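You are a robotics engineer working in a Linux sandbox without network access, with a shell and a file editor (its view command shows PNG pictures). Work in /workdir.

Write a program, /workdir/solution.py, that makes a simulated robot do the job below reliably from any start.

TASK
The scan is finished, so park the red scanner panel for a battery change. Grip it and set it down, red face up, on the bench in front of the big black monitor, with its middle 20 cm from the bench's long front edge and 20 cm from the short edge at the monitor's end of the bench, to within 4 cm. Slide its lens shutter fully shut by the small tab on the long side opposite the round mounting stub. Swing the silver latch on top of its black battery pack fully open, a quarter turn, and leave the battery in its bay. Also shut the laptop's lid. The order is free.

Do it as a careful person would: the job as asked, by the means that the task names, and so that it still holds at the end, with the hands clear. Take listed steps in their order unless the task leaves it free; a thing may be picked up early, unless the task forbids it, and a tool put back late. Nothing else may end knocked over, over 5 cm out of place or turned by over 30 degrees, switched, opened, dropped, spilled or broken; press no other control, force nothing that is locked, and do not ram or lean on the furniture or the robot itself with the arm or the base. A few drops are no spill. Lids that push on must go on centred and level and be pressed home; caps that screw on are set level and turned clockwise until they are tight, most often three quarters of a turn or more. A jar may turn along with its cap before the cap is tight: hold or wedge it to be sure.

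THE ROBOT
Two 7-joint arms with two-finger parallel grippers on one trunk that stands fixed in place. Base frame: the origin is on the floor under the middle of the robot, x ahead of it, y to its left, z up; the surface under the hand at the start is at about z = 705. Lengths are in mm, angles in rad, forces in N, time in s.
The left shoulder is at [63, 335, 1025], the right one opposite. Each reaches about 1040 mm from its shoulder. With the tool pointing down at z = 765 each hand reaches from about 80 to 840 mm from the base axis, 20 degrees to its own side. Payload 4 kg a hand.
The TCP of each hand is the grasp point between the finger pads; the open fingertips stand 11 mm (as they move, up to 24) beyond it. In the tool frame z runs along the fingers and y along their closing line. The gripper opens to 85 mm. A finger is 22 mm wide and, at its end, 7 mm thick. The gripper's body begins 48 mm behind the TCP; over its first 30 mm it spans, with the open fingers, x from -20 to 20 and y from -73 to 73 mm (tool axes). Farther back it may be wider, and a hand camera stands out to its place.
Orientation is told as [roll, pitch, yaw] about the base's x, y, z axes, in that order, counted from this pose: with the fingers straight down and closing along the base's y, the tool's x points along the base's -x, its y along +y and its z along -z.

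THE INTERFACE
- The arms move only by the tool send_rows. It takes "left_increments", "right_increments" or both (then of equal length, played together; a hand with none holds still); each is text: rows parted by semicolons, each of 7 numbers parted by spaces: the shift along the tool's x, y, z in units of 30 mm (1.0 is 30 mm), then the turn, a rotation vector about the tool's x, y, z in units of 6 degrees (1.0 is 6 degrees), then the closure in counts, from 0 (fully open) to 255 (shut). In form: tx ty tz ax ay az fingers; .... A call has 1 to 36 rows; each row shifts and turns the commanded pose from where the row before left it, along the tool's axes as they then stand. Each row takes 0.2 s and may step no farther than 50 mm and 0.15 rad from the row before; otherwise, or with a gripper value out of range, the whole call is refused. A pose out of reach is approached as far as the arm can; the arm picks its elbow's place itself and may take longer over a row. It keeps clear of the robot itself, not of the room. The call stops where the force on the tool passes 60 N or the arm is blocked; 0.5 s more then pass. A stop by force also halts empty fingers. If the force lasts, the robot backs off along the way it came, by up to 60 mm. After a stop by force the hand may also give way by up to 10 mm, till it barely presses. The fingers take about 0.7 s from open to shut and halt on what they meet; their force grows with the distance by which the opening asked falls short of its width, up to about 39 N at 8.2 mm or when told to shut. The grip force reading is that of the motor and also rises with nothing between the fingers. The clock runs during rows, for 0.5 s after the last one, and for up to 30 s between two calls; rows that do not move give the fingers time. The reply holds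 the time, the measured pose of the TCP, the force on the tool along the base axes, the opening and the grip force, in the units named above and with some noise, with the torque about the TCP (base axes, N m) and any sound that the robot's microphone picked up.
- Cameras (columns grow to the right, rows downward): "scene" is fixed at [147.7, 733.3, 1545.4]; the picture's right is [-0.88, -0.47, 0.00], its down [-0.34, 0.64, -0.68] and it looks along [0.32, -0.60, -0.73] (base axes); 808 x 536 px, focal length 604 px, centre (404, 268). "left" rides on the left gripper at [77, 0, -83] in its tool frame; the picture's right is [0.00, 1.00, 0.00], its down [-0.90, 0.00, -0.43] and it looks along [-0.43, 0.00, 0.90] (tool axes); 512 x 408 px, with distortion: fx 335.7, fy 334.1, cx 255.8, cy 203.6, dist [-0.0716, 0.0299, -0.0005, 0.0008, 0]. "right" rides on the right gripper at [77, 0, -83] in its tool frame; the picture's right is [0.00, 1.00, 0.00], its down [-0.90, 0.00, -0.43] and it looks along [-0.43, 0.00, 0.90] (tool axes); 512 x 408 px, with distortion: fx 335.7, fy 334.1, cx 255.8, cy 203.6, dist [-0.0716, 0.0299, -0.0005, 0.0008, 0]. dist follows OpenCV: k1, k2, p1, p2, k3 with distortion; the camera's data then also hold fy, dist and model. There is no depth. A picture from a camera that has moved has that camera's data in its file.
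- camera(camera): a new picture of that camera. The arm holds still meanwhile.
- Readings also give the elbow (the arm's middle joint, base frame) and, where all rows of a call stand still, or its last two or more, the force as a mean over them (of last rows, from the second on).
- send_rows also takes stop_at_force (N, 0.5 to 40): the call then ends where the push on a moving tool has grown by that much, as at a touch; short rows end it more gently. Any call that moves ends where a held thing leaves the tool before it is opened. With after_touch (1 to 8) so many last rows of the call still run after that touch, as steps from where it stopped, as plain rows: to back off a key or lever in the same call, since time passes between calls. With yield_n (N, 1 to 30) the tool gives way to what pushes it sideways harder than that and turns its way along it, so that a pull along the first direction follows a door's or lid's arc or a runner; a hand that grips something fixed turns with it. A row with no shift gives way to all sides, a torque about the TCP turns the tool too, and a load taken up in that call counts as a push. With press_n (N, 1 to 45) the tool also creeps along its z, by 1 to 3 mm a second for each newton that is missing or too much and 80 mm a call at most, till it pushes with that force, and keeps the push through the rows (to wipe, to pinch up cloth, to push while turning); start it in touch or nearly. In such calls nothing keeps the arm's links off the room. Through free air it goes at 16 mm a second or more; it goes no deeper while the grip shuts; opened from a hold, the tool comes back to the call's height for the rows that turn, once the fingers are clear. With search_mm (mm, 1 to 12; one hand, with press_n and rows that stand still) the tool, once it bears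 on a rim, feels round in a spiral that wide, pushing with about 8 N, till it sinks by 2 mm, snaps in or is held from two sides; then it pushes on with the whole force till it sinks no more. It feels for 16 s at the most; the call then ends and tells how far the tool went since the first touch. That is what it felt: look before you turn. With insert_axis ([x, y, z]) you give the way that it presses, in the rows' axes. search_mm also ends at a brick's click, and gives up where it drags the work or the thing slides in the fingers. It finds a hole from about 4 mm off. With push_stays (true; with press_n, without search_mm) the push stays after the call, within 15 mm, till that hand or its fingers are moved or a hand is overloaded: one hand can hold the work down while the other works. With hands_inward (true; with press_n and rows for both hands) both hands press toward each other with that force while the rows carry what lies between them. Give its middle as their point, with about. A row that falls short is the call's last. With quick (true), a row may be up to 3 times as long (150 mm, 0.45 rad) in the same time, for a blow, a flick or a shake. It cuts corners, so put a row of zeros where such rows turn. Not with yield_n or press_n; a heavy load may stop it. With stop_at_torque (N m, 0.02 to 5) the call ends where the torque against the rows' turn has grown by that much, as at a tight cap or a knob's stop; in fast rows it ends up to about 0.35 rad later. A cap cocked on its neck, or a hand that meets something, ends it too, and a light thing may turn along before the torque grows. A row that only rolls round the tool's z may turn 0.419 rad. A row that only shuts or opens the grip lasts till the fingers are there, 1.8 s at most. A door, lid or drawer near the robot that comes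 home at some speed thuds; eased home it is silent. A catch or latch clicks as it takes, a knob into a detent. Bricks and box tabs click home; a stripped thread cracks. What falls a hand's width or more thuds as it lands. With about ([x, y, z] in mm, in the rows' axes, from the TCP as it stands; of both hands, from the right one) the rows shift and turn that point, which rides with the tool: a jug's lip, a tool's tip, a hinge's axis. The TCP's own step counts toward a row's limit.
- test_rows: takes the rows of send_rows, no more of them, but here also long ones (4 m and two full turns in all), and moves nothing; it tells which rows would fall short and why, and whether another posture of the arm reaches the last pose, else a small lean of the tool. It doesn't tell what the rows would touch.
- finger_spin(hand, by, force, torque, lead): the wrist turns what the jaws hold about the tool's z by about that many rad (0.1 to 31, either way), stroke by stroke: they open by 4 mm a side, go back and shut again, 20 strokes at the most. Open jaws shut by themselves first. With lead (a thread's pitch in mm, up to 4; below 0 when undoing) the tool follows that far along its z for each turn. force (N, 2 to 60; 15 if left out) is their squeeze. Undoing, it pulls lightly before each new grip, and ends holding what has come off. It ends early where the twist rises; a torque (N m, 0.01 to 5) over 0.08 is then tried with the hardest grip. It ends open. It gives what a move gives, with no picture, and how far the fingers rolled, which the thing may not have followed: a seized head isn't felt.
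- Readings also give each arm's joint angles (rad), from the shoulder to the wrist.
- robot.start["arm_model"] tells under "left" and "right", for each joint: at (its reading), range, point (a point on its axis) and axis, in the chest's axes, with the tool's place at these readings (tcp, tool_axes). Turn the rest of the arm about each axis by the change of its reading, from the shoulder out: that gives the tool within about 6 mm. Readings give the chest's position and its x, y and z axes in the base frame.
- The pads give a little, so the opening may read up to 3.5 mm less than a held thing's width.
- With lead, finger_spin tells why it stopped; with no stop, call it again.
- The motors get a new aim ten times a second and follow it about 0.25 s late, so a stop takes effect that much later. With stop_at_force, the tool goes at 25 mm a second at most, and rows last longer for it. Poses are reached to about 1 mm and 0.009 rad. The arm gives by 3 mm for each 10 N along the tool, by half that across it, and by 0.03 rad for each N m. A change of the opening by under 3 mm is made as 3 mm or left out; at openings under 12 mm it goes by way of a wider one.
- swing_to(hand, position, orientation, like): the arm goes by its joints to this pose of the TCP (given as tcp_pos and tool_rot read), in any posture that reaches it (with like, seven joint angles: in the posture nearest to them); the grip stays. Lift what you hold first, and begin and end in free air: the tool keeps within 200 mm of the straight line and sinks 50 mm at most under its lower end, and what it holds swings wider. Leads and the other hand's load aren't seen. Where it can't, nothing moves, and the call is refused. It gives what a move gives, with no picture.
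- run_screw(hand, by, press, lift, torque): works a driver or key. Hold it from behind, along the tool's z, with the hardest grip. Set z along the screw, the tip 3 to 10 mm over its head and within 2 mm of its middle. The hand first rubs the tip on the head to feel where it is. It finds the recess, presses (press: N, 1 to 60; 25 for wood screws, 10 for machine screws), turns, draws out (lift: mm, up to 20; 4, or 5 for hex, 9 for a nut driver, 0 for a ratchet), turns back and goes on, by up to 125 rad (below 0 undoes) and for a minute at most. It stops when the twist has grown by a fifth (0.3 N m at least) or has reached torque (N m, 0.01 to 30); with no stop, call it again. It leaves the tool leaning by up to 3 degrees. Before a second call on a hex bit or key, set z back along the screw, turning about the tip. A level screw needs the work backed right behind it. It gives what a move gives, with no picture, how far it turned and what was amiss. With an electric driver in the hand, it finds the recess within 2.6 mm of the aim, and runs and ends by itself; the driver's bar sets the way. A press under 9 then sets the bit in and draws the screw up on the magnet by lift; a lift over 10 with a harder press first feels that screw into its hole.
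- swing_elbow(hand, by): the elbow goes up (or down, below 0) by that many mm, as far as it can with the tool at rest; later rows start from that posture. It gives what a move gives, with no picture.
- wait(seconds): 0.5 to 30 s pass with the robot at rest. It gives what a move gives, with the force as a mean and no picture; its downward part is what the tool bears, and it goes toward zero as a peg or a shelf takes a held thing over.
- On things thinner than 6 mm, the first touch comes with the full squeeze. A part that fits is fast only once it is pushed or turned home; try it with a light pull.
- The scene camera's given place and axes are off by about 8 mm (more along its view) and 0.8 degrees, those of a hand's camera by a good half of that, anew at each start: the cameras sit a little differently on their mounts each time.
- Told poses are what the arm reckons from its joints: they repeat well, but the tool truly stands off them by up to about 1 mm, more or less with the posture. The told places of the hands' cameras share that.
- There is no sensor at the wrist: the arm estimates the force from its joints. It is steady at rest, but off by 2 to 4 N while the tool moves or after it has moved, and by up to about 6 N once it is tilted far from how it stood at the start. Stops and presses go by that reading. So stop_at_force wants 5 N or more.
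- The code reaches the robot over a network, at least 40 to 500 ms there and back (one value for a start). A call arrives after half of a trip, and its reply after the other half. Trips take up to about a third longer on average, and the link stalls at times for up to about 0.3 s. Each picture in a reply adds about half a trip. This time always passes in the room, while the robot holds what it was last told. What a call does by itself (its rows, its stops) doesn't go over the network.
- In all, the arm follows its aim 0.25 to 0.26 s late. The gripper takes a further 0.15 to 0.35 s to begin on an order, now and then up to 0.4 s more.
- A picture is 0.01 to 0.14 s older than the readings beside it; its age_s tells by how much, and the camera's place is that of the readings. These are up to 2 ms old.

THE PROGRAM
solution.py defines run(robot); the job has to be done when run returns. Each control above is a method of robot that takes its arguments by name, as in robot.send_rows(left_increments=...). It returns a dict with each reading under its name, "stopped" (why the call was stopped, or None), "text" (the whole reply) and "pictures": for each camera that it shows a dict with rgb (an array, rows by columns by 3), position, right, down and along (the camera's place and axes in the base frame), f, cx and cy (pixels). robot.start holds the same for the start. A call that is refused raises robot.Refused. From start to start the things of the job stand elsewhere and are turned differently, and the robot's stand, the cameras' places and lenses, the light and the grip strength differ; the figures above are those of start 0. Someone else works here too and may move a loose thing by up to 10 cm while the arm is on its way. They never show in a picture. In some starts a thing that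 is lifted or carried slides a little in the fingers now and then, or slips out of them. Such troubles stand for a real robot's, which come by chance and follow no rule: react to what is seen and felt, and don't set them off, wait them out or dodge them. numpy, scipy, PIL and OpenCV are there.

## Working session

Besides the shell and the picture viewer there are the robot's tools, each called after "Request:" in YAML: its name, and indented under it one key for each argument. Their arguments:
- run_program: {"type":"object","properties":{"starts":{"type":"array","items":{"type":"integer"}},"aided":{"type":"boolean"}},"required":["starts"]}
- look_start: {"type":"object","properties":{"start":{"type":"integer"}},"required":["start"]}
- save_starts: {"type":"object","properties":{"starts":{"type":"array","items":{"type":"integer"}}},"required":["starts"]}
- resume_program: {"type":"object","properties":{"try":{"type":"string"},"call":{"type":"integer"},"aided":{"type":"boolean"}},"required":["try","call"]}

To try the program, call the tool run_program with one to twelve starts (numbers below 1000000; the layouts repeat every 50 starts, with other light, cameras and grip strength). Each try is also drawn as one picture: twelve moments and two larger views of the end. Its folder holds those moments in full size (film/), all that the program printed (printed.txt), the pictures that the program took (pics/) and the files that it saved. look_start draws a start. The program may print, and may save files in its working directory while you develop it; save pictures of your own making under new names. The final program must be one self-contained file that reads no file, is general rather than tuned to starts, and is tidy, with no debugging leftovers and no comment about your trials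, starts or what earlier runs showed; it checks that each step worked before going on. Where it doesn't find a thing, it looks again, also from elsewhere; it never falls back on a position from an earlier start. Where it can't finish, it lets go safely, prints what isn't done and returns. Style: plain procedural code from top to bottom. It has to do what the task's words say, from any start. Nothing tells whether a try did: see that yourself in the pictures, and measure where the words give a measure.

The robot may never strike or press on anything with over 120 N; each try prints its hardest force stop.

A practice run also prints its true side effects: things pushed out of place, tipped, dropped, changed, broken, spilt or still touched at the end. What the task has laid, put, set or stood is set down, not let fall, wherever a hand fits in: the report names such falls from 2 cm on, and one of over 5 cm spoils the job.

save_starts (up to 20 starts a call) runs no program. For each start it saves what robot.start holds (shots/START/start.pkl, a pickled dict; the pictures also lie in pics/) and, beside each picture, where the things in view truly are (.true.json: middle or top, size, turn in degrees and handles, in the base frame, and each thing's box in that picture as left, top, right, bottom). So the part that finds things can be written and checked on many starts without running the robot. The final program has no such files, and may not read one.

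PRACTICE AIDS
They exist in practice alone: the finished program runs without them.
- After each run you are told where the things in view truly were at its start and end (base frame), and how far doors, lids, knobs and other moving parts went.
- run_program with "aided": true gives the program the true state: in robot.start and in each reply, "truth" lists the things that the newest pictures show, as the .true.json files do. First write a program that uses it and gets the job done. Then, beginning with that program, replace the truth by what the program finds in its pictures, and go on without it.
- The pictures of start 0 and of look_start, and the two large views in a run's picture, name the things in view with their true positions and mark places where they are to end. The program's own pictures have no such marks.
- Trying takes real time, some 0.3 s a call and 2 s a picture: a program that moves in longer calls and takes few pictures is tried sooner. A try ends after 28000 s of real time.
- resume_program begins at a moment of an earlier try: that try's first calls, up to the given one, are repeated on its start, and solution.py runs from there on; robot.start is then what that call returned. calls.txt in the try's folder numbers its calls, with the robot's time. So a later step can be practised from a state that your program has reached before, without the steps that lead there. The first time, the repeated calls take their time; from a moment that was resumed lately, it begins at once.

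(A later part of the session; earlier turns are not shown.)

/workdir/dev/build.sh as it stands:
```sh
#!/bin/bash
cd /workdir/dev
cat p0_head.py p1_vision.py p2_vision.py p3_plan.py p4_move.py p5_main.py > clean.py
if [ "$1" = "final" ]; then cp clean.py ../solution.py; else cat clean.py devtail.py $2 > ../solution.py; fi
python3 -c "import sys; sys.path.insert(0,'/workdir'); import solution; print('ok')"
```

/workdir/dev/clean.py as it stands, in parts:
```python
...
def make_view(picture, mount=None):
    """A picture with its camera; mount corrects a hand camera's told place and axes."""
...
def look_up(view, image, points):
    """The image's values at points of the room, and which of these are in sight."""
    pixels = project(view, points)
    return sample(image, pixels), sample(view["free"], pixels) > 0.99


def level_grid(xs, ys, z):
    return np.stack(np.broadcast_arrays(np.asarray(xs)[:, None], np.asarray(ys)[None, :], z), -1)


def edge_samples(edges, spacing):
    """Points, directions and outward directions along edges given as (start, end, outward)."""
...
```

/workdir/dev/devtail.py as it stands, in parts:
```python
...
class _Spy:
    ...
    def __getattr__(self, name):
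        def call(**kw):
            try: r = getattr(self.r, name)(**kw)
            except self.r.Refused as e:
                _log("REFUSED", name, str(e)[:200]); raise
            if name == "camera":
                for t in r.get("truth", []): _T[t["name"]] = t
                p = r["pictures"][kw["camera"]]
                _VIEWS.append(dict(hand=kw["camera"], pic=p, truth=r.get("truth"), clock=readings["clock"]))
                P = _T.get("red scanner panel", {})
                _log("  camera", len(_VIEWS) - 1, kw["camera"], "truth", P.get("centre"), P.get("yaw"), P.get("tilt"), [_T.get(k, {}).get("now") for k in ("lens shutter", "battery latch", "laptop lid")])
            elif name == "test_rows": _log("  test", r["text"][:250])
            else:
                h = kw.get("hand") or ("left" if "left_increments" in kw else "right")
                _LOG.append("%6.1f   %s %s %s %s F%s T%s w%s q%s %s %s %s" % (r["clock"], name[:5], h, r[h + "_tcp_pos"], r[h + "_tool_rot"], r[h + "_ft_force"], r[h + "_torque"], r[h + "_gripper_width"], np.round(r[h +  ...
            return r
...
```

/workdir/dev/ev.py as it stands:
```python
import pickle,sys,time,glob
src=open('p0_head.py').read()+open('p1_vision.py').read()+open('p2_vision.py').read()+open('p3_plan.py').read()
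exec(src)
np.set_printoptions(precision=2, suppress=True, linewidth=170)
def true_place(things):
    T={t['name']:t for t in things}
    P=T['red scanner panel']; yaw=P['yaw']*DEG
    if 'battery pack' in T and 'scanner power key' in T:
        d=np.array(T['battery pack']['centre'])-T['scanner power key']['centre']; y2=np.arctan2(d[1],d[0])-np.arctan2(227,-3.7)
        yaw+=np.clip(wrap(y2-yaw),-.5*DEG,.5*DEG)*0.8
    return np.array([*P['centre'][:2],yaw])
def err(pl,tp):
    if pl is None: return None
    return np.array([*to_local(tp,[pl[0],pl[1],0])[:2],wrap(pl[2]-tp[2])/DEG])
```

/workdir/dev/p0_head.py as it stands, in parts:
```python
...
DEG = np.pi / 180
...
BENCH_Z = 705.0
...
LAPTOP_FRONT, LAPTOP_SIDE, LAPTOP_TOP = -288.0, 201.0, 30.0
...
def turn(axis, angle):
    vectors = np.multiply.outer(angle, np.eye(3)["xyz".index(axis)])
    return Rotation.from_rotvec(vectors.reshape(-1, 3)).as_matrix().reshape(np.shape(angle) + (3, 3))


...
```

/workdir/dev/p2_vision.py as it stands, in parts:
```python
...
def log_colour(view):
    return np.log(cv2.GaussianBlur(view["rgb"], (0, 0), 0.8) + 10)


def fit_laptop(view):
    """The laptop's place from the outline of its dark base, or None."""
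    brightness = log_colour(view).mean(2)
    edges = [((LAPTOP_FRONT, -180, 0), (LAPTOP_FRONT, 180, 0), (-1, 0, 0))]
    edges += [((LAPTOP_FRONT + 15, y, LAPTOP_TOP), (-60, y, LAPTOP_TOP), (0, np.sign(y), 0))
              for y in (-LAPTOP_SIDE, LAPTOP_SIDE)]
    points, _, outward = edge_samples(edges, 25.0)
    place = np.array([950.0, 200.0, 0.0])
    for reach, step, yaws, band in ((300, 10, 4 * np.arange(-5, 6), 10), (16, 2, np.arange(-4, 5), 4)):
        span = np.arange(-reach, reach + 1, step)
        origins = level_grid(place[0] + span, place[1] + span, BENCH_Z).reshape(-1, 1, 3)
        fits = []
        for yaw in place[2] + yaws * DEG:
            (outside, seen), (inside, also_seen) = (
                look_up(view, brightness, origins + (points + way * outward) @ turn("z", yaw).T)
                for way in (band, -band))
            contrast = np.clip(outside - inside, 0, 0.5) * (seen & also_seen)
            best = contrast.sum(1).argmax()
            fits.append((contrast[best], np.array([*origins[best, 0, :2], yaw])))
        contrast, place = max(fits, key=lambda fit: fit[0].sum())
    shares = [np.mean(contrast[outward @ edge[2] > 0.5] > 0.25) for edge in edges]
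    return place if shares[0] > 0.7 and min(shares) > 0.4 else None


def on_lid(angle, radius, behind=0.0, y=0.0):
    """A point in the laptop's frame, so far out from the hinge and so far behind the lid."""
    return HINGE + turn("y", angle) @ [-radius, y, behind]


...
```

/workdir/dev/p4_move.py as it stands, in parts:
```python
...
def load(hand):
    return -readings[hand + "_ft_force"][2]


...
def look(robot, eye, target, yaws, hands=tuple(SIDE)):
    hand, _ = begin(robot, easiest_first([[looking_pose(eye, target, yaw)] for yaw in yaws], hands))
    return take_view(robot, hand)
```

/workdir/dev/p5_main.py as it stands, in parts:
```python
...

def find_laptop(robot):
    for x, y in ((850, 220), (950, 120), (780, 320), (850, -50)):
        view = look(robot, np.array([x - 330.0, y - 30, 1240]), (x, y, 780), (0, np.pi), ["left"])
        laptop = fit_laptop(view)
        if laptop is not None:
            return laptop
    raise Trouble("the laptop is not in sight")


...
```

```bash
cd /workdir; cut -c1-330 runs/007_start4/log.txt | head -90
```

```text
   0.0 == find_laptop
   8.1   swing right [290.0, -599.8, 1170.5] [-0.004, -0.002, 2.274] F[1.5, 0.6, 0.8] T[-0.13, 0.12, 0.22] w85.0 q[-0.8  0.1  0.1  1.4 -0.   1.7  0. ]   
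  21.4   swing left [555.7, 196.2, 1132.4] [-0.087, 1.066, 3.096] F[0.9, -0.6, 0.3] T[-0.12, 0.03, 0.12] w85.0 q[ 0.4  0.  -0.2  2.1  1.5  0.5 -1.8]   
  21.4   camera 0 left truth [417. -88. 755.] 90.0 0 [34.  0. 75.]
  21.4     fit_mount [-0.227 -2.265  4.697  0.097 -0.103 -0.914]
  21.4     fit_laptop [1220.    6.    0.]
  21.4     find_laptop [1220.    6.    0.]
  21.4 == find_goal
  28.1   swing left [706.4, 124.5, 1117.3] [-0.084, 0.441, 3.105] F[0.2, 0.3, -0.1] T[-0.08, 0.06, -0.1] w85.0 q[ 0.4  0.6 -0.   0.8  0.2  1.3 -0.4]   
  28.1   camera 1 left truth [417. -88. 755.] 90.0 0 [34.  0. 75.]
  28.1     fit_mount [-0.145 -2.301  4.683  0.104 -0.129 -0.881]
  28.1     fit_goal None
  36.1   swing left [680.1, 238.0, 1119.4] [0.0, 0.371, 1.567] F[0.2, 0.4, -0.3] T[0.0, 0.1, -0.03] w85.0 q[-0.   0.9 -0.   0.2 -0.4  2.   1.4]   
  36.1   camera 2 left truth [417. -88. 755.] 90.0 0 [34.  0. 75.]
  36.1     fit_mount [-0.164 -2.325  4.752  0.068 -0.113 -0.894]
  36.1     fit_goal None
  36.1 REFUSED swing_to it found no way there; nothing moved
  36.1 TROUBLE find_goal out of reach
  36.1 == find_goal
  43.9   swing left [705.8, 124.5, 1116.9] [-0.087, 0.444, 3.105] F[1.1, -0.2, 0.7] T[0.05, 0.32, -0.11] w85.0 q[ 0.4  0.6  0.   0.8  0.2  1.3 -0.4]   
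  43.9   camera 3 left truth [417. -88. 755.] 90.0 0 [34.  0. 75.]
  43.9     fit_mount [-0.133 -2.332  4.717  0.081 -0.126 -0.877]
  43.9     fit_goal None
  51.6   swing left [679.9, 237.4, 1119.4] [0.0, 0.369, 1.571] F[-0.1, -1.4, -0.2] T[0.23, 0.05, -0.1] w85.0 q[-0.   0.9 -0.1  0.3 -0.3  2.   1.4]   
  51.6   camera 4 left truth [417. -88. 755.] 90.0 0 [34.  0. 75.]
  51.6     fit_mount [-0.129 -2.342  4.749  0.069 -0.124 -0.878]
  51.6     fit_goal None
  51.6 REFUSED swing_to it found no way there; nothing moved
  51.6 TROUBLE find_goal out of reach
  51.6 == shut_lid
  61.5   swing left [827.9, -26.0, 1128.2] [-0.119, 1.085, 3.077] F[0.4, -0.2, 0.1] T[-0.12, 0.11, -0.06] w85.0 q[ 0.7  0.8  0.   0.9  1.   0.8 -1.2]   
  61.5   camera 5 left truth [417. -88. 755.] 90.0 0 [34.  0. 75.]
  61.5     fit_mount [-0.163 -2.339  4.732  0.064 -0.115 -0.891]
  61.5     lid_angle None
  61.5 REFUSED swing_to it found no way there; nothing moved
  61.5 REFUSED swing_to it found no way there; nothing moved
  61.5 TROUBLE shut_lid out of reach
  61.5 == shut_lid
  64.4   swing left [827.9, -26.0, 1128.3] [-0.117, 1.085, 3.079] F[0.5, -0.2, 0.1] T[-0.13, 0.11, -0.04] w85.0 q[ 0.7  0.8  0.   0.9  1.   0.8 -1.2]   
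  64.4   camera 6 left truth [417. -88. 755.] 90.0 0 [34.  0. 75.]
  64.4     fit_mount [-0.181 -2.34   4.719  0.061 -0.11  -0.896]
  64.4     lid_angle None
  64.4 REFUSED swing_to it found no way there; nothing moved
  64.4 REFUSED swing_to it found no way there; nothing moved
  64.4 TROUBLE shut_lid out of reach
  64.4 == shut_lid
  67.7   swing left [827.9, -26.0, 1128.3] [-0.117, 1.085, 3.079] F[0.5, -0.2, 0.1] T[-0.11, 0.1, -0.05] w85.0 q[ 0.7  0.8  0.   0.9  1.   0.8 -1.2]   
  67.7   camera 7 left truth [417. -88. 755.] 90.0 0 [34.  0. 75.]
  67.7     fit_mount [-0.199 -2.342  4.707  0.059 -0.105 -0.902]
  67.7     lid_angle None
  67.7 REFUSED swing_to it found no way there; nothing moved
  67.7 REFUSED swing_to it found no way there; nothing moved
  67.7 TROUBLE shut_lid out of reach
  67.7 == shut_shutter
  72.4   swing left [386.2, -249.8, 1046.8] [0.0, 0.443, -3.14] F[1.1, -1.4, 0.6] T[0.03, 0.1, 0.14] w85.0 q[ 1.3  0.8  0.   0.8  0.4  1.4 -1.3]   
  72.4   camera 8 left truth [417. -88. 755.] 90.0 0 [34.  0. 75.]
  72.4     fit_mount [-0.211 -2.325  4.703  0.066 -0.103 -0.91 ]
  72.4     rough_panel [415.5 -87.3  90. ]
  72.4     fit_panel [418.1 -87.6  89.5]
  76.9   swing left [361.4, -84.2, 1047.5] [-0.003, 0.444, -2.62] F[-0.1, -1.5, 0.4] T[0.04, 0.01, -0.03] w85.0 q[ 1.2  0.5  0.   1.3  0.4  1.5 -1.8]   
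  76.9   camera 9 left truth [417. -88. 755.] 90.0 0 [34.  0. 75.]
  76.9     fit_mount [-0.23  -2.32   4.694  0.064 -0.097 -0.918]
  76.9     rough_panel [415.5 -87.3  90. ]
  76.9     fit_panel [418.2 -86.9  89.5]
  81.5   swing left [391.8, 88.7, 956.2] [0.002, -0.175, -1.578] F[0.5, -1.3, 0.9] T[0.32, -0.02, -0.02] w85.0 q[ 0.5  0.3  0.   1.9 -0.2  0.9 -2. ]   
  81.5   test every row is in reach
  81.5   camera 10 left truth [417. -88. 755.] 90.0 0 [34.  0. 75.]
  81.5     fit_mount [-0.21  -2.318  4.659  0.078 -0.11  -0.91 ]
  81.5     fit_panel [417.7 -86.4  89.5]
  81.5     tab_position 45.95433837698434
  85.8   send_ left [391.7, 88.2, 956.1] [0.002, -0.175, -1.58] F[0.4, -1.3, 0.9] T[0.31, -0.02, 0.0] w0.0 q[ 0.5  0.3  0.   1.9 -0.2  0.9 -2. ]   
  86.9   send_ left [349.8, 57.2, 905.5] [0.0, 0.005, -1.578] F[-0.5, -0.7, -0.6] T[0.03, -0.04, -0.06] w0.0 q[ 0.8  0.4  0.   1.9 -0.   0.9 -2.3]   
  87.9   send_ left [349.6, 57.2, 865.1] [-0.005, -0.002, -1.578] F[-0.4, -1.1, -0.1] T[0.13, -0.11, -0.05] w0.0 q[ 0.8  0.4  0.   1.9 -0.   0.8 -2.3]   
  92.4   send_ left [350.2, 57.3, 764.9] [0.002, -0.002, -1.578] F[0.2, -0.8, -0.2] T[0.16, 0.08, 0.04] w0.0 q[ 0.8  0.7  0.   2.  -0.   0.5 -2.3] 6  
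  94.5   send_ left [387.7, 56.5, 765.1] [0.002, -0.002, -1.58] F[-0.8, -1.7, 0.2] T[0.2, 0.12, -0.04] w0.0 q[ 0.7  0.7  0.   1.9 -0.   0.5 -2.2] 12  
  96.5   send_ left [389.7, 56.6, 765.6] [-0.005, 0.0, -1.585] F[-0.8, -0.9, 0.4] T[0.12, -0.08, -0.04] w0.0 q[ 0.7  0.7  0.   1.9 -0.   0.5 -2.2] 7 stopped in row 7 (left hand): the force on the tool changed by as much as was asked; the commanded pose now li 
  97.2   send_ left [384.6, 56.1, 765.4] [-0.005, 0.0, -1.583] F[0.2, -0.9, 0.0] T[0.21, 0.15, -0.01] w0.0 q[ 0.7  0.7  0.   1.9 -0.   0.5 -2.2]   
  99.2   send_ left [383.9, 56.6, 904.8] [-0.005, 0.0, -1.583] F[0.7, -0.5, -1.1] T[0.13, 0.09, 0.02] w0.0 q[ 0.7  0.4  0.   1.8 -0.   0.9 -2.2]   
 101.3   send_ left [383.8, 56.1, 904.5] [0.002, 0.004, -1.585] F[0.6, -1.6, -0.6] T[0.31, 0.14, 0.01] w85.0 q[ 0.7  0.4  0.   1.8 -0.   0.9 -2.2]   
 101.3     shut_shutter False
 101.3 == shut_shutter
 104.7   swing left [359.4, -67.3, 1047.0] [0.0, 0.445, 3.14] F[0.1, -1.1, 0.2] T[0.12, -0.14, 0.04] w85.0 q[ 1.1  0.3 -0.   1.6  0.5  1.1 -1.4]   
 104.7   camera 11 left truth [417. -88. 755.] 90.0 0 [-0.  0. 75.]
 104.7     fit_mount [-0.231 -2.313  4.66   0.075 -0.106 -0.924]
 104.7     rough_panel [422.1 -88.4  90. ]
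 104.7     fit_panel [418.  -86.8  89.5]
 109.0   swing left [391.3, 88.8, 956.9] [0.003, -0.176, -1.581] F[0.3, -0.1, 0.3] T[0.11, -0.03, -0.15] w85.0 q[ 0.5  0.3  0.   1.9 -0.2  0.9 -2. ]   
 109.0   test every row is in reach
 109.0   camera 12 left truth [417. -88. 755.] 90.0 0 [-0.  0. 75.]
 109.0     fit_mount [-0.214 -2.309  4.625  0.089 -0.115 -0.914]
```

```bash
cd /workdir/dev; cat > sheet.py <<'E'
import sys,pickle,numpy as np,cv2
L=pickle.load(open(f'/workdir/runs/{sys.argv[1]}/log.pkl','rb'))['views']
idx=[int(a) for a in sys.argv[2:]] or list(range(len(L)))
ims=[]
for i in idx:
    im=np.ascontiguousarray(L[i]['pic']['rgb']).copy(); cv2.putText(im,str(i),(5,25),0,0.9,(255,255,0),2); ims.append(im)
n=4 if len(ims)>3 else len(ims)
ims+=[np.zeros_like(ims[0])]*(-len(ims)%n)
cv2.imwrite('/tmp/a.png',np.vstack([np.hstack(ims[i:i+n]) for i in range(0,len(ims),n)])[:,:,::-1])
E
python3 sheet.py 007_start4 0 9 10 12 13 14 15 16; cut -c1-250 ../runs/007_start4/log.txt | sed -n 91,135p
```

```text
 109.0     fit_panel [417.7 -86.3  89.5]
 109.0     tab_position 12.63401137175618
 109.0     shut_shutter True
 109.0 == open_latch
 113.1   swing left [359.6, -67.3, 1046.8] [-0.004, 0.443, 3.14] F[0.3, -0.7, -0.6] T[0.05, 0.06, 0.08] w85.0 q[ 1.2  0.3 -0.   1.6  0.5  1.1 -1.3]   
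 113.1   camera 13 left truth [417. -88. 755.] 90.0 0 [-0.  0. 75.]
 113.1     fit_mount [-0.225 -2.308  4.628  0.087 -0.114 -0.922]
 113.1     rough_panel [415.5 -87.3  90. ]
 113.1     fit_panel [418.2 -87.1  89.4]
 113.1     latch_angle 0.0
 121.4   swing left [329.7, -155.8, 965.8] [0.004, -0.003, 1.562] F[0.8, -0.4, 0.7] T[0.16, 0.32, 0.0] w85.0 q[ 1.   0.7 -0.   1.2  0.   1.3  0.5]   
 121.4   test every row is in reach
 121.4   camera 14 left truth [417. -88. 755.] 90.0 0 [-0.  0. 75.]
 121.4     fit_mount [-0.223 -2.306  4.633  0.088 -0.114 -0.923]
 121.4     fit_panel [417.5 -87.4  89.5]
 125.6   send_ left [329.6, -155.9, 966.0] [0.004, -0.001, 1.562] F[1.0, -0.4, 0.8] T[0.16, 0.33, 0.0] w0.0 q[ 1.   0.6 -0.   1.2  0.   1.3  0.5]   
 126.8   send_ left [329.4, -156.0, 904.8] [0.0, 0.002, 1.562] F[0.7, 0.2, -0.5] T[-0.02, 0.2, 0.0] w0.0 q[ 1.   0.7 -0.   1.3  0.   1.1  0.5]   
 127.7   send_ left [329.5, -156.5, 865.7] [0.0, 0.002, 1.562] F[1.7, -0.6, -0.3] T[0.08, 0.26, -0.06] w0.0 q[ 1.   0.7 -0.   1.4  0.   1.   0.5]   
 129.6   send_ left [329.3, -155.4, 834.9] [-0.007, -0.004, 1.562] F[0.6, -1.6, -0.1] T[0.23, -0.01, 0.08] w0.0 q[ 1.1  0.8 -0.   1.4  0.   1.   0.5] 6  
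 133.0   send_ left [342.8, -94.3, 836.9] [0.0, 0.002, 1.562] F[0.0, -0.5, -0.1] T[0.1, 0.06, -0.08] w0.0 q[ 1.   0.7 -0.   1.6  0.   0.9  0.6] 12  
 136.5   send_ left [349.6, -93.2, 837.0] [0.011, 0.0, 1.557] F[-0.6, 0.2, -0.1] T[0.03, 0.04, -0.12] w0.0 q[ 0.9  0.7 -0.   1.6  0.   0.9  0.6] 7 stopped in row 15 (left hand): the force on the tool changed by as much as was asked; the commanded pos
 137.2   send_ left [344.8, -94.2, 836.6] [0.009, 0.0, 1.557] F[0.5, 0.2, 0.0] T[-0.01, 0.09, -0.01] w0.0 q[ 0.9  0.7 -0.   1.6  0.   0.9  0.6]   
 138.8   send_ left [344.1, -93.6, 917.1] [0.001, 0.0, 1.559] F[0.6, -0.9, -0.3] T[0.27, 0.11, -0.01] w0.0 q[ 0.9  0.6 -0.1  1.5  0.   1.1  0.6]   
 141.1   send_ left [344.8, -94.6, 916.5] [0.003, 0.0, 1.559] F[0.6, -0.9, 0.4] T[0.16, 0.14, -0.04] w85.0 q[ 0.9  0.6 -0.1  1.5  0.   1.1  0.6]   
 141.1     open_latch False
 141.1 == open_latch
 143.1   swing left [376.7, -37.5, 1047.1] [0.002, 0.445, 2.093] F[0.5, -0.9, -0.9] T[0.12, 0.0, -0.02] w85.0 q[ 0.8  0.1  0.   1.8 -0.2  0.8  0.4]   
 143.1   camera 15 left truth [417. -88. 755.] 90.0 0 [ 0. 90. 75.]
 143.1     fit_mount [-0.238 -2.314  4.618  0.085 -0.113 -0.931]
 143.1     rough_panel [420.5 -87.3  90. ]
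 143.1     fit_panel [417.7 -87.8  89.5]
 143.1     latch_angle 88.7
 143.1     open_latch True
 143.1 == shut_shutter
 145.8   swing left [375.6, -38.4, 1046.9] [0.002, 0.445, 2.09] F[0.6, -0.7, -0.9] T[0.07, -0.05, -0.07] w85.0 q[ 0.8  0.2 -0.   1.8 -0.2  0.8  0.4]   
 145.8   camera 16 left truth [417. -88. 755.] 90.0 0 [ 0. 90. 75.]
 145.8     fit_mount [-0.253 -2.321  4.603  0.083 -0.112 -0.939]
 145.8     rough_panel [415.5 -87.3  90. ]
 145.8     fit_panel [418.  -87.7  89.5]
 154.7   swing left [391.5, 87.2, 955.7] [0.0, -0.169, -1.581] F[0.4, -0.9, -0.3] T[0.2, 0.12, -0.06] w85.0 q[ 0.5  0.3  0.   1.9 -0.2  0.9 -2. ]   
 154.7   test every row is in reach
 154.7   camera 17 left truth [417. -88. 755.] 90.0 0 [ 0. 90. 75.]
 154.7     fit_mount [-0.247 -2.323  4.577  0.085 -0.117 -0.94 ]
 154.7     fit_panel [417.7 -86.2  89.6]
 154.7     tab_position 12.34461026715938
```

View /tmp/a.png

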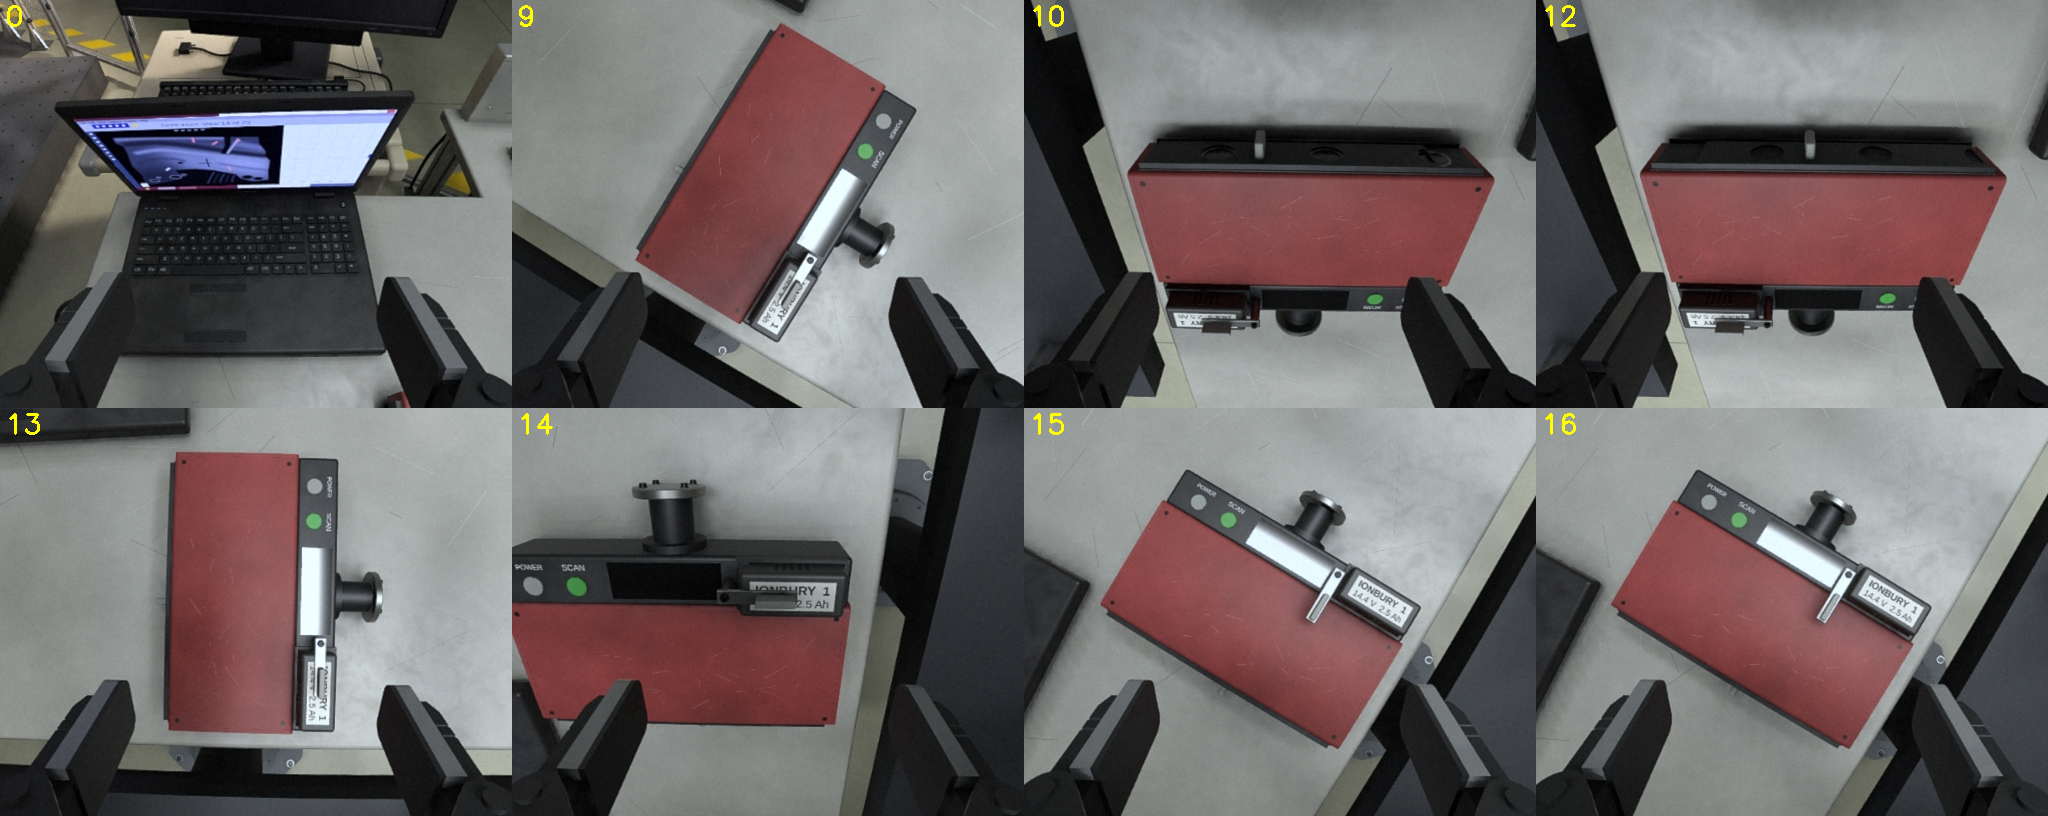

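```bash
cd /workdir/dev; python3 - <<'E'
s=open('p2_vision.py').read()
old=s[s.index('def fit_laptop('):s.index('def on_lid(')]
new='''def fit_laptop(view):
    """The laptop's place from the outline of its dark base on the pale bench, or None."""
    brightness = log_colour(view).mean(2)
    edges = [((LAPTOP_FRONT, -180, 0), (LAPTOP_FRONT, 180, 0), (-1, 0, 0))]
    edges += [((LAPTOP_FRONT + 15, y, LAPTOP_TOP), (-60, y, LAPTOP_TOP), (0, np.sign(y), 0))
              for y in (-LAPTOP_SIDE, LAPTOP_SIDE)]
    points, _, outward = edge_samples(edges, 25.0)
    place = np.array([950.0, 200.0, 0.0])
    for reach, step, yaws, near in ((250, 10, 4 * np.arange(-5, 6), 10), (16, 2, np.arange(-4, 5), 4)):
        span = np.arange(-reach, reach + 1, step)
        origins = level_grid(place[0] + span, place[1] + span, BENCH_Z).reshape(-1, 1, 3)
        bands = points + np.multiply.outer([near, 30, -near, -40, -80], outward)
        fits = []
        for yaw in place[2] + yaws * DEG:
            values, seen = look_up(view, brightness, origins + bands[:, None] @ turn("z", yaw).T)
            contrast = np.clip(values[:2].min(0) - values[2:].max(0), 0, 0.5) * seen.all(0)
            best = contrast.sum(1).argmax()
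            fits.append((contrast[best], np.array([*origins[best, 0, :2], yaw])))
        contrast, place = max(fits, key=lambda fit: fit[0].sum())
    shares = [np.mean(contrast[outward @ edge[2] > 0.5] > 0.2) for edge in edges]
    return place if shares[0] > 0.7 and min(shares) > 0.35 else None


'''
s=s.replace(old,new)
open('p2_vision.py','w').write(s)
s=open('p5_main.py').read()
old=s[s.index('def find_laptop('):s.index('        laptop = fit_laptop')]
new='''def find_laptop(robot):
    for x, y, yaw in ((670, 210, np.pi), (760, 120, np.pi), (600, 300, np.pi), (800, 200, 0)):
        view = look(robot, np.array([x - 170.0, y - 20, 1260]), (x, y, BENCH_Z), [yaw], ["left"])
'''
s=s.replace(old,new)
open('p5_main.py','w').write(s)
s=open('devtail.py').read()
s=s.replace('r.get("heard", "")','[l for l in r["text"].split("\\n") if "heard" in l] or ""')
open('devtail.py','w').write(s)
E
sed -i "s/open('p3_plan.py').read()/open('p3_plan.py').read()+open('p4_move.py').read()+open('p5_main.py').read()/" ev.py
python3 t3.py | grep -v '^  ' | cut -c1-60 | head -42; python3 - <<'E'
exec(open('ev.py').read())
L=pickle.load(open('../runs/007_start4/log.pkl','rb'))['views']
print([fit_laptop(make_view(l['pic'],np.zeros(6))) for l in L])
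E
./build.sh
```

```text
(17, 'start') laptop None lid None goal [-1.78 -0.3   0.  ] 
(17, 'corner') laptop None lid None goal [-1.62 -1.72  0.5 ]
(17, 'laptop') laptop [ 4.84 -3.26 -1.  ] lid 74.9 goal None
(7, 'start') laptop None lid None goal [-4.17 -3.13 -1.  ] 0
(7, 'corner') laptop None lid None goal [-1.62 -1.88  0.5 ] 
(7, 'laptop') laptop [ 6.94 -1.36  0.  ] lid 74.3 goal None 
(5, 'start') laptop None lid None goal None 0.6 0.1
(5, 'corner') laptop None lid None goal [6.22 6.1  0.  ] 0.6
(5, 'laptop') laptop [13.03  0.32  0.  ] lid 75.0 goal None 
(13, 'start') laptop None lid None goal [-1.99 -4.89 -0.5 ] 
(13, 'corner') laptop None lid None goal [-1.78 -4.3   0.  ]
(13, 'laptop') laptop [ 4.73 -5.25 -1.  ] lid 74.9 goal None
0 laptop None lid None goal [-1.93  1.44 -0.5 ] 0.6 0.3
1 laptop None lid None goal None 0.6 0.1
2 laptop None lid None goal [10.22  5.7   0.  ] 0.6 0.3
3 laptop None lid None goal None 0.6 0.1
4 laptop None lid None goal [ 4.14  9.25 -0.5 ] 0.6 0.3
5 laptop None lid None goal None 0.6 0.1
6 laptop None lid None goal None 0.6 0.1
7 laptop None lid None goal [-8.  -6.7 -0.5] 0.8 0.3
8 laptop None lid None goal None 0.6 0.1
9 laptop None lid None goal None 0.6 0.1
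10 laptop None lid None goal None 0.6 0.1
11 laptop None lid None goal [  4.22 -11.92   0.  ] 0.6 0.3
12 laptop None lid None goal None 0.6 0.2
13 laptop None lid None goal [-1.78 -2.3   0.  ] 0.9 0.3
14 laptop None lid None goal None 0.6 0.1
15 laptop None lid None goal [16.22 -6.06  0.  ] 0.6 0.3
16 laptop None lid None goal [0.22 9.87 0.  ] 0.8 0.3
17 laptop None lid None goal [ 0.08  3.09 -0.5 ] 0.6 0.3
18 laptop None lid None goal [0.22 1.87 0.  ] 0.6 0.3
19 laptop None lid None goal [ 4.66 -9.22  1.  ] 0.8 0.3
20 laptop None lid None goal None 0.6 0.1
21 laptop None lid None goal [  2.22 -12.12   0.  ] 0.6 0.3
22 laptop None lid None goal [-2.   -6.89 -0.5 ] 0.8 0.3
23 laptop None lid None goal None 0.6 0.1
24 laptop None lid None goal [0.22 0.21 0.  ] 0.6 0.3
25 laptop None lid None goal [-7.64  0.23  0.5 ] 0.7 0.3
26 laptop None lid None goal [ -1.78 -12.14   0.  ] 0.6 0.3
27 laptop None lid None goal None 0.6 0.1
28 laptop None lid None goal None 0.6 0.1
29 laptop None lid None goal None 0.7 0.1
[None, array([904.  , 242.  ,   0.03]), None, array([902.  , 242.  ,   0.03]), None, None, None, None, None, None, None, None, None, None, None, None, None, None, None]
ok
```

Request:
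run_program:
  starts: [4,10,7]
  aided: true

```text
start 4: the program ran to its end; ended at 957 s after 366 calls; force stops 0; side effects: none; picture: runs/008_start4/film.png
truly, at the start (base frame, mm): red scanner panel middle [417.0, -88.0, 755.0], turned 90.0 degrees; bench space in front of the monitor top [420.0, 330.0, 705.0], turned -90.0 degrees; lens shutter middle [397.0, 38.0, 742.0], slid to 34.0 (shut 0.0, open 34.0); battery latch middle [332.0, -131.0, 811.0], turned to 0.0 degrees (shut 0.0, open 90.0); laptop lid middle [870.0, 243.0, 877.0], turned to 75.0 degrees (shut 0.0, open 110.0); battery pack middle [311.0, -131.0, 789.0], turned 90.0 degrees; scanner scan key middle [498.0, -128.0, 775.0], slid to -0.0 (shut 0.0, open 2.0)
truly, at the end (base frame, mm): red scanner panel middle [414.0, -106.0, 755.0], turned 89.0 degrees; bench space in front of the monitor top [420.0, 330.0, 705.0], turned -90.0 degrees; lens shutter middle [431.0, 19.0, 742.0], slid to 0.0 (shut 0.0, open 34.0); battery latch middle [362.0, -117.0, 811.0], turned to 90.0 degrees (shut 0.0, open 90.0); laptop lid middle [767.0, 239.0, 747.0], turned to -0.0 degrees (shut 0.0, open 110.0)
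truly, parts that move: lens shutter slides from 0 (shut) to 34 (open) mm: 34 at the start, -0 to 34 on the way, 0 at the end; battery latch turns from 0 (shut) to 90 (open) degrees: 0 at the start, 0 to 90 on the way, 90 at the end; laptop lid turns from 0 (shut) to 110 (open) degrees: 75 at the start, -0 to 75 on the way, -0 at the end; scanner scan key slides from 0 (shut) to 2 (open) mm: -0 at the start, -0 to -0 on the way, -0 at the end; laptop space key slides from 0 (shut) to 2 (open) mm: -0 at the start, -0 to -0 on the way, -0 at the end; laptop enter key slides from 0 (shut) to 2 (open) mm: -0 at the start, -0 to -0 on the way, -0 at the end; laptop escape key slides from 0 (shut) to 2 (open) mm: -0 at the start, -0 to -0 on the way, -0 at the end; laptop power key slides from 0 (shut) to 2 (open) mm: -0 at the start, -0 to -0 on the way, -0 at the end
park_panel: the left arm fell short
park_panel: the left arm fell short
park_panel: the left arm fell short
park_panel: the left arm fell short
park_panel: the left arm fell short
park_panel: the left arm fell short
park_panel: the left arm fell short
park_panel: the left arm fell short
park_panel: the left arm fell short
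park_panel: the left arm fell short
park_panel: the left arm fell short
park_panel: the panel does not hang in the fingers
park_panel: the left arm fell short
park_panel: the left arm fell short
park_panel: the left arm fell short
park_panel: the left arm fell short
park_panel: the left arm fell short
park_panel: the left arm fell short
park_panel: the left arm fell short
park_panel: the left arm fell short
Not done: parking the panel

start 10: the program ran to its end; ended at 1078 s after 396 calls; force stops 0; side effects: none; picture: runs/008_start10/film.png
truly, at the start (base frame, mm): red scanner panel middle [372.0, -423.0, 755.0], turned -6.0 degrees; bench space in front of the monitor top [420.0, 280.0, 705.0], turned -90.0 degrees; lens shutter middle [499.0, -415.0, 742.0], slid to 34.0 (shut 0.0, open 34.0); battery latch middle [335.0, -334.0, 811.0], turned to 0.0 degrees (shut 0.0, open 90.0); laptop lid middle [870.0, 193.0, 877.0], turned to 75.0 degrees (shut 0.0, open 110.0); battery pack middle [337.0, -314.0, 789.0], turned -6.0 degrees
truly, at the end (base frame, mm): red scanner panel middle [356.0, -380.0, 755.0], turned -17.0 degrees; bench space in front of the monitor top [420.0, 280.0, 705.0], turned -90.0 degrees; lens shutter middle [472.0, -430.0, 742.0], slid to 0.0 (shut 0.0, open 34.0); battery latch middle [360.0, -326.0, 811.0], turned to 90.0 degrees (shut 0.0, open 90.0); laptop lid middle [767.0, 189.0, 747.0], turned to -0.0 degrees (shut 0.0, open 110.0); scanner power key middle [282.0, -484.0, 775.0], slid to -0.0 (shut 0.0, open 2.0); scanner scan key middle [294.0, -446.0, 775.0], slid to -0.0 (shut 0.0, open 2.0)
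truly, parts that move: lens shutter slides from 0 (shut) to 34 (open) mm: 34 at the start, -0 to 34 on the way, 0 at the end; battery latch turns from 0 (shut) to 90 (open) degrees: 0 at the start, 0 to 90 on the way, 90 at the end; laptop lid turns from 0 (shut) to 110 (open) degrees: 75 at the start, -0 to 75 on the way, -0 at the end; scanner power key slides from 0 (shut) to 2 (open) mm: -0 at the start, -0 to -0 on the way, -0 at the end; scanner scan key slides from 0 (shut) to 2 (open) mm: -0 at the start, -0 to -0 on the way, -0 at the end; laptop space key slides from 0 (shut) to 2 (open) mm: -0 at the start, -0 to -0 on the way, -0 at the end; laptop enter key slides from 0 (shut) to 2 (open) mm: -0 at the start, -0 to -0 on the way, -0 at the end; laptop escape key slides from 0 (shut) to 2 (open) mm: -0 at the start, -0 to -0 on the way, -0 at the end
park_panel: the left arm fell short
park_panel: stopped in row 7 (left hand): the arm was blocked; the commanded pose is now the measured one
park_panel: the left arm fell short
park_panel: the left arm fell short
park_panel: the left arm fell short
park_panel: the left arm fell short
park_panel: the left arm fell short
park_panel: the left arm fell short
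park_panel: the left arm fell short
park_panel: the left arm fell short
park_panel: the left arm fell short
park_panel: the left arm fell short
park_panel: the left arm fell short
park_panel: the left arm fell short
park_panel: the left arm fell short
park_panel: the left arm fell short
park_panel: the left arm fell short
park_panel: the left arm fell short
park_panel: the left arm fell short
park_panel: the left arm fell short
Not done: parking the panel

start 7: the program ran to its end; ended at 774 s after 250 calls; force stops 0; side effects: none; picture: runs/008_start7/film.png
truly, at the start (base frame, mm): red scanner panel middle [440.0, -297.0, 754.0], turned 76.0 degrees; bench space in front of the monitor top [520.0, 380.0, 705.0], turned -90.0 degrees; lens shutter middle [449.0, -170.0, 745.0], slid to 34.0 (shut 0.0, open 34.0); battery latch middle [345.0, -322.0, 807.0], turned to 0.0 degrees (shut 0.0, open 90.0); laptop lid middle [970.0, 294.0, 877.0], turned to 75.0 degrees (shut 0.0, open 110.0); battery pack middle [326.0, -317.0, 785.0], turned 76.0 degrees
truly, at the end (base frame, mm): red scanner panel middle [523.0, 345.0, 755.0], turned 91.0 degrees; lens shutter middle [534.0, 471.0, 742.0], slid to 0.0 (shut 0.0, open 34.0); battery latch middle [470.0, 332.0, 811.0], turned to 90.0 degrees (shut 0.0, open 90.0); laptop lid middle [867.0, 289.0, 747.0], turned to -0.0 degrees (shut 0.0, open 110.0)
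truly, parts that move: lens shutter slides from 0 (shut) to 34 (open) mm: 34 at the start, -0 to 34 on the way, 0 at the end; battery latch turns from 0 (shut) to 90 (open) degrees: 0 at the start, 0 to 90 on the way, 90 at the end; laptop lid turns from 0 (shut) to 110 (open) degrees: 75 at the start, -0 to 75 on the way, -0 at the end; laptop space key slides from 0 (shut) to 2 (open) mm: -0 at the start, -0 to -0 on the way, -0 at the end; laptop enter key slides from 0 (shut) to 2 (open) mm: -0 at the start, -0 to -0 on the way, -0 at the end; laptop escape key slides from 0 (shut) to 2 (open) mm: -0 at the start, -0 to -0 on the way, -0 at the end; laptop power key slides from 0 (shut) to 2 (open) mm: -0 at the start, -0 to -0 on the way, -0 at the end; keyboard enter key slides from 0 (shut) to 2 (open) mm: -0 at the start, -0 to -0 on the way, -0 at the end
park_panel: the right arm fell short
park_panel: stopped in row 5 (right hand): the arm was blocked; the commanded pose is now the measured one
park_panel: stopped in row 5 (right hand): the arm was blocked; the commanded pose is now the measured one
park_panel: stopped in row 4 (right hand): the arm was blocked; the commanded pose is now the measured one
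park_panel: the right arm fell short
park_panel: the right arm fell short
park_panel: the panel does not hang in the fingers
park_panel: stopped in row 4 (right hand): the arm was blocked; the commanded pose is now the measured one
park_panel: the right arm fell short
park_panel: the right arm fell short
All done.
```

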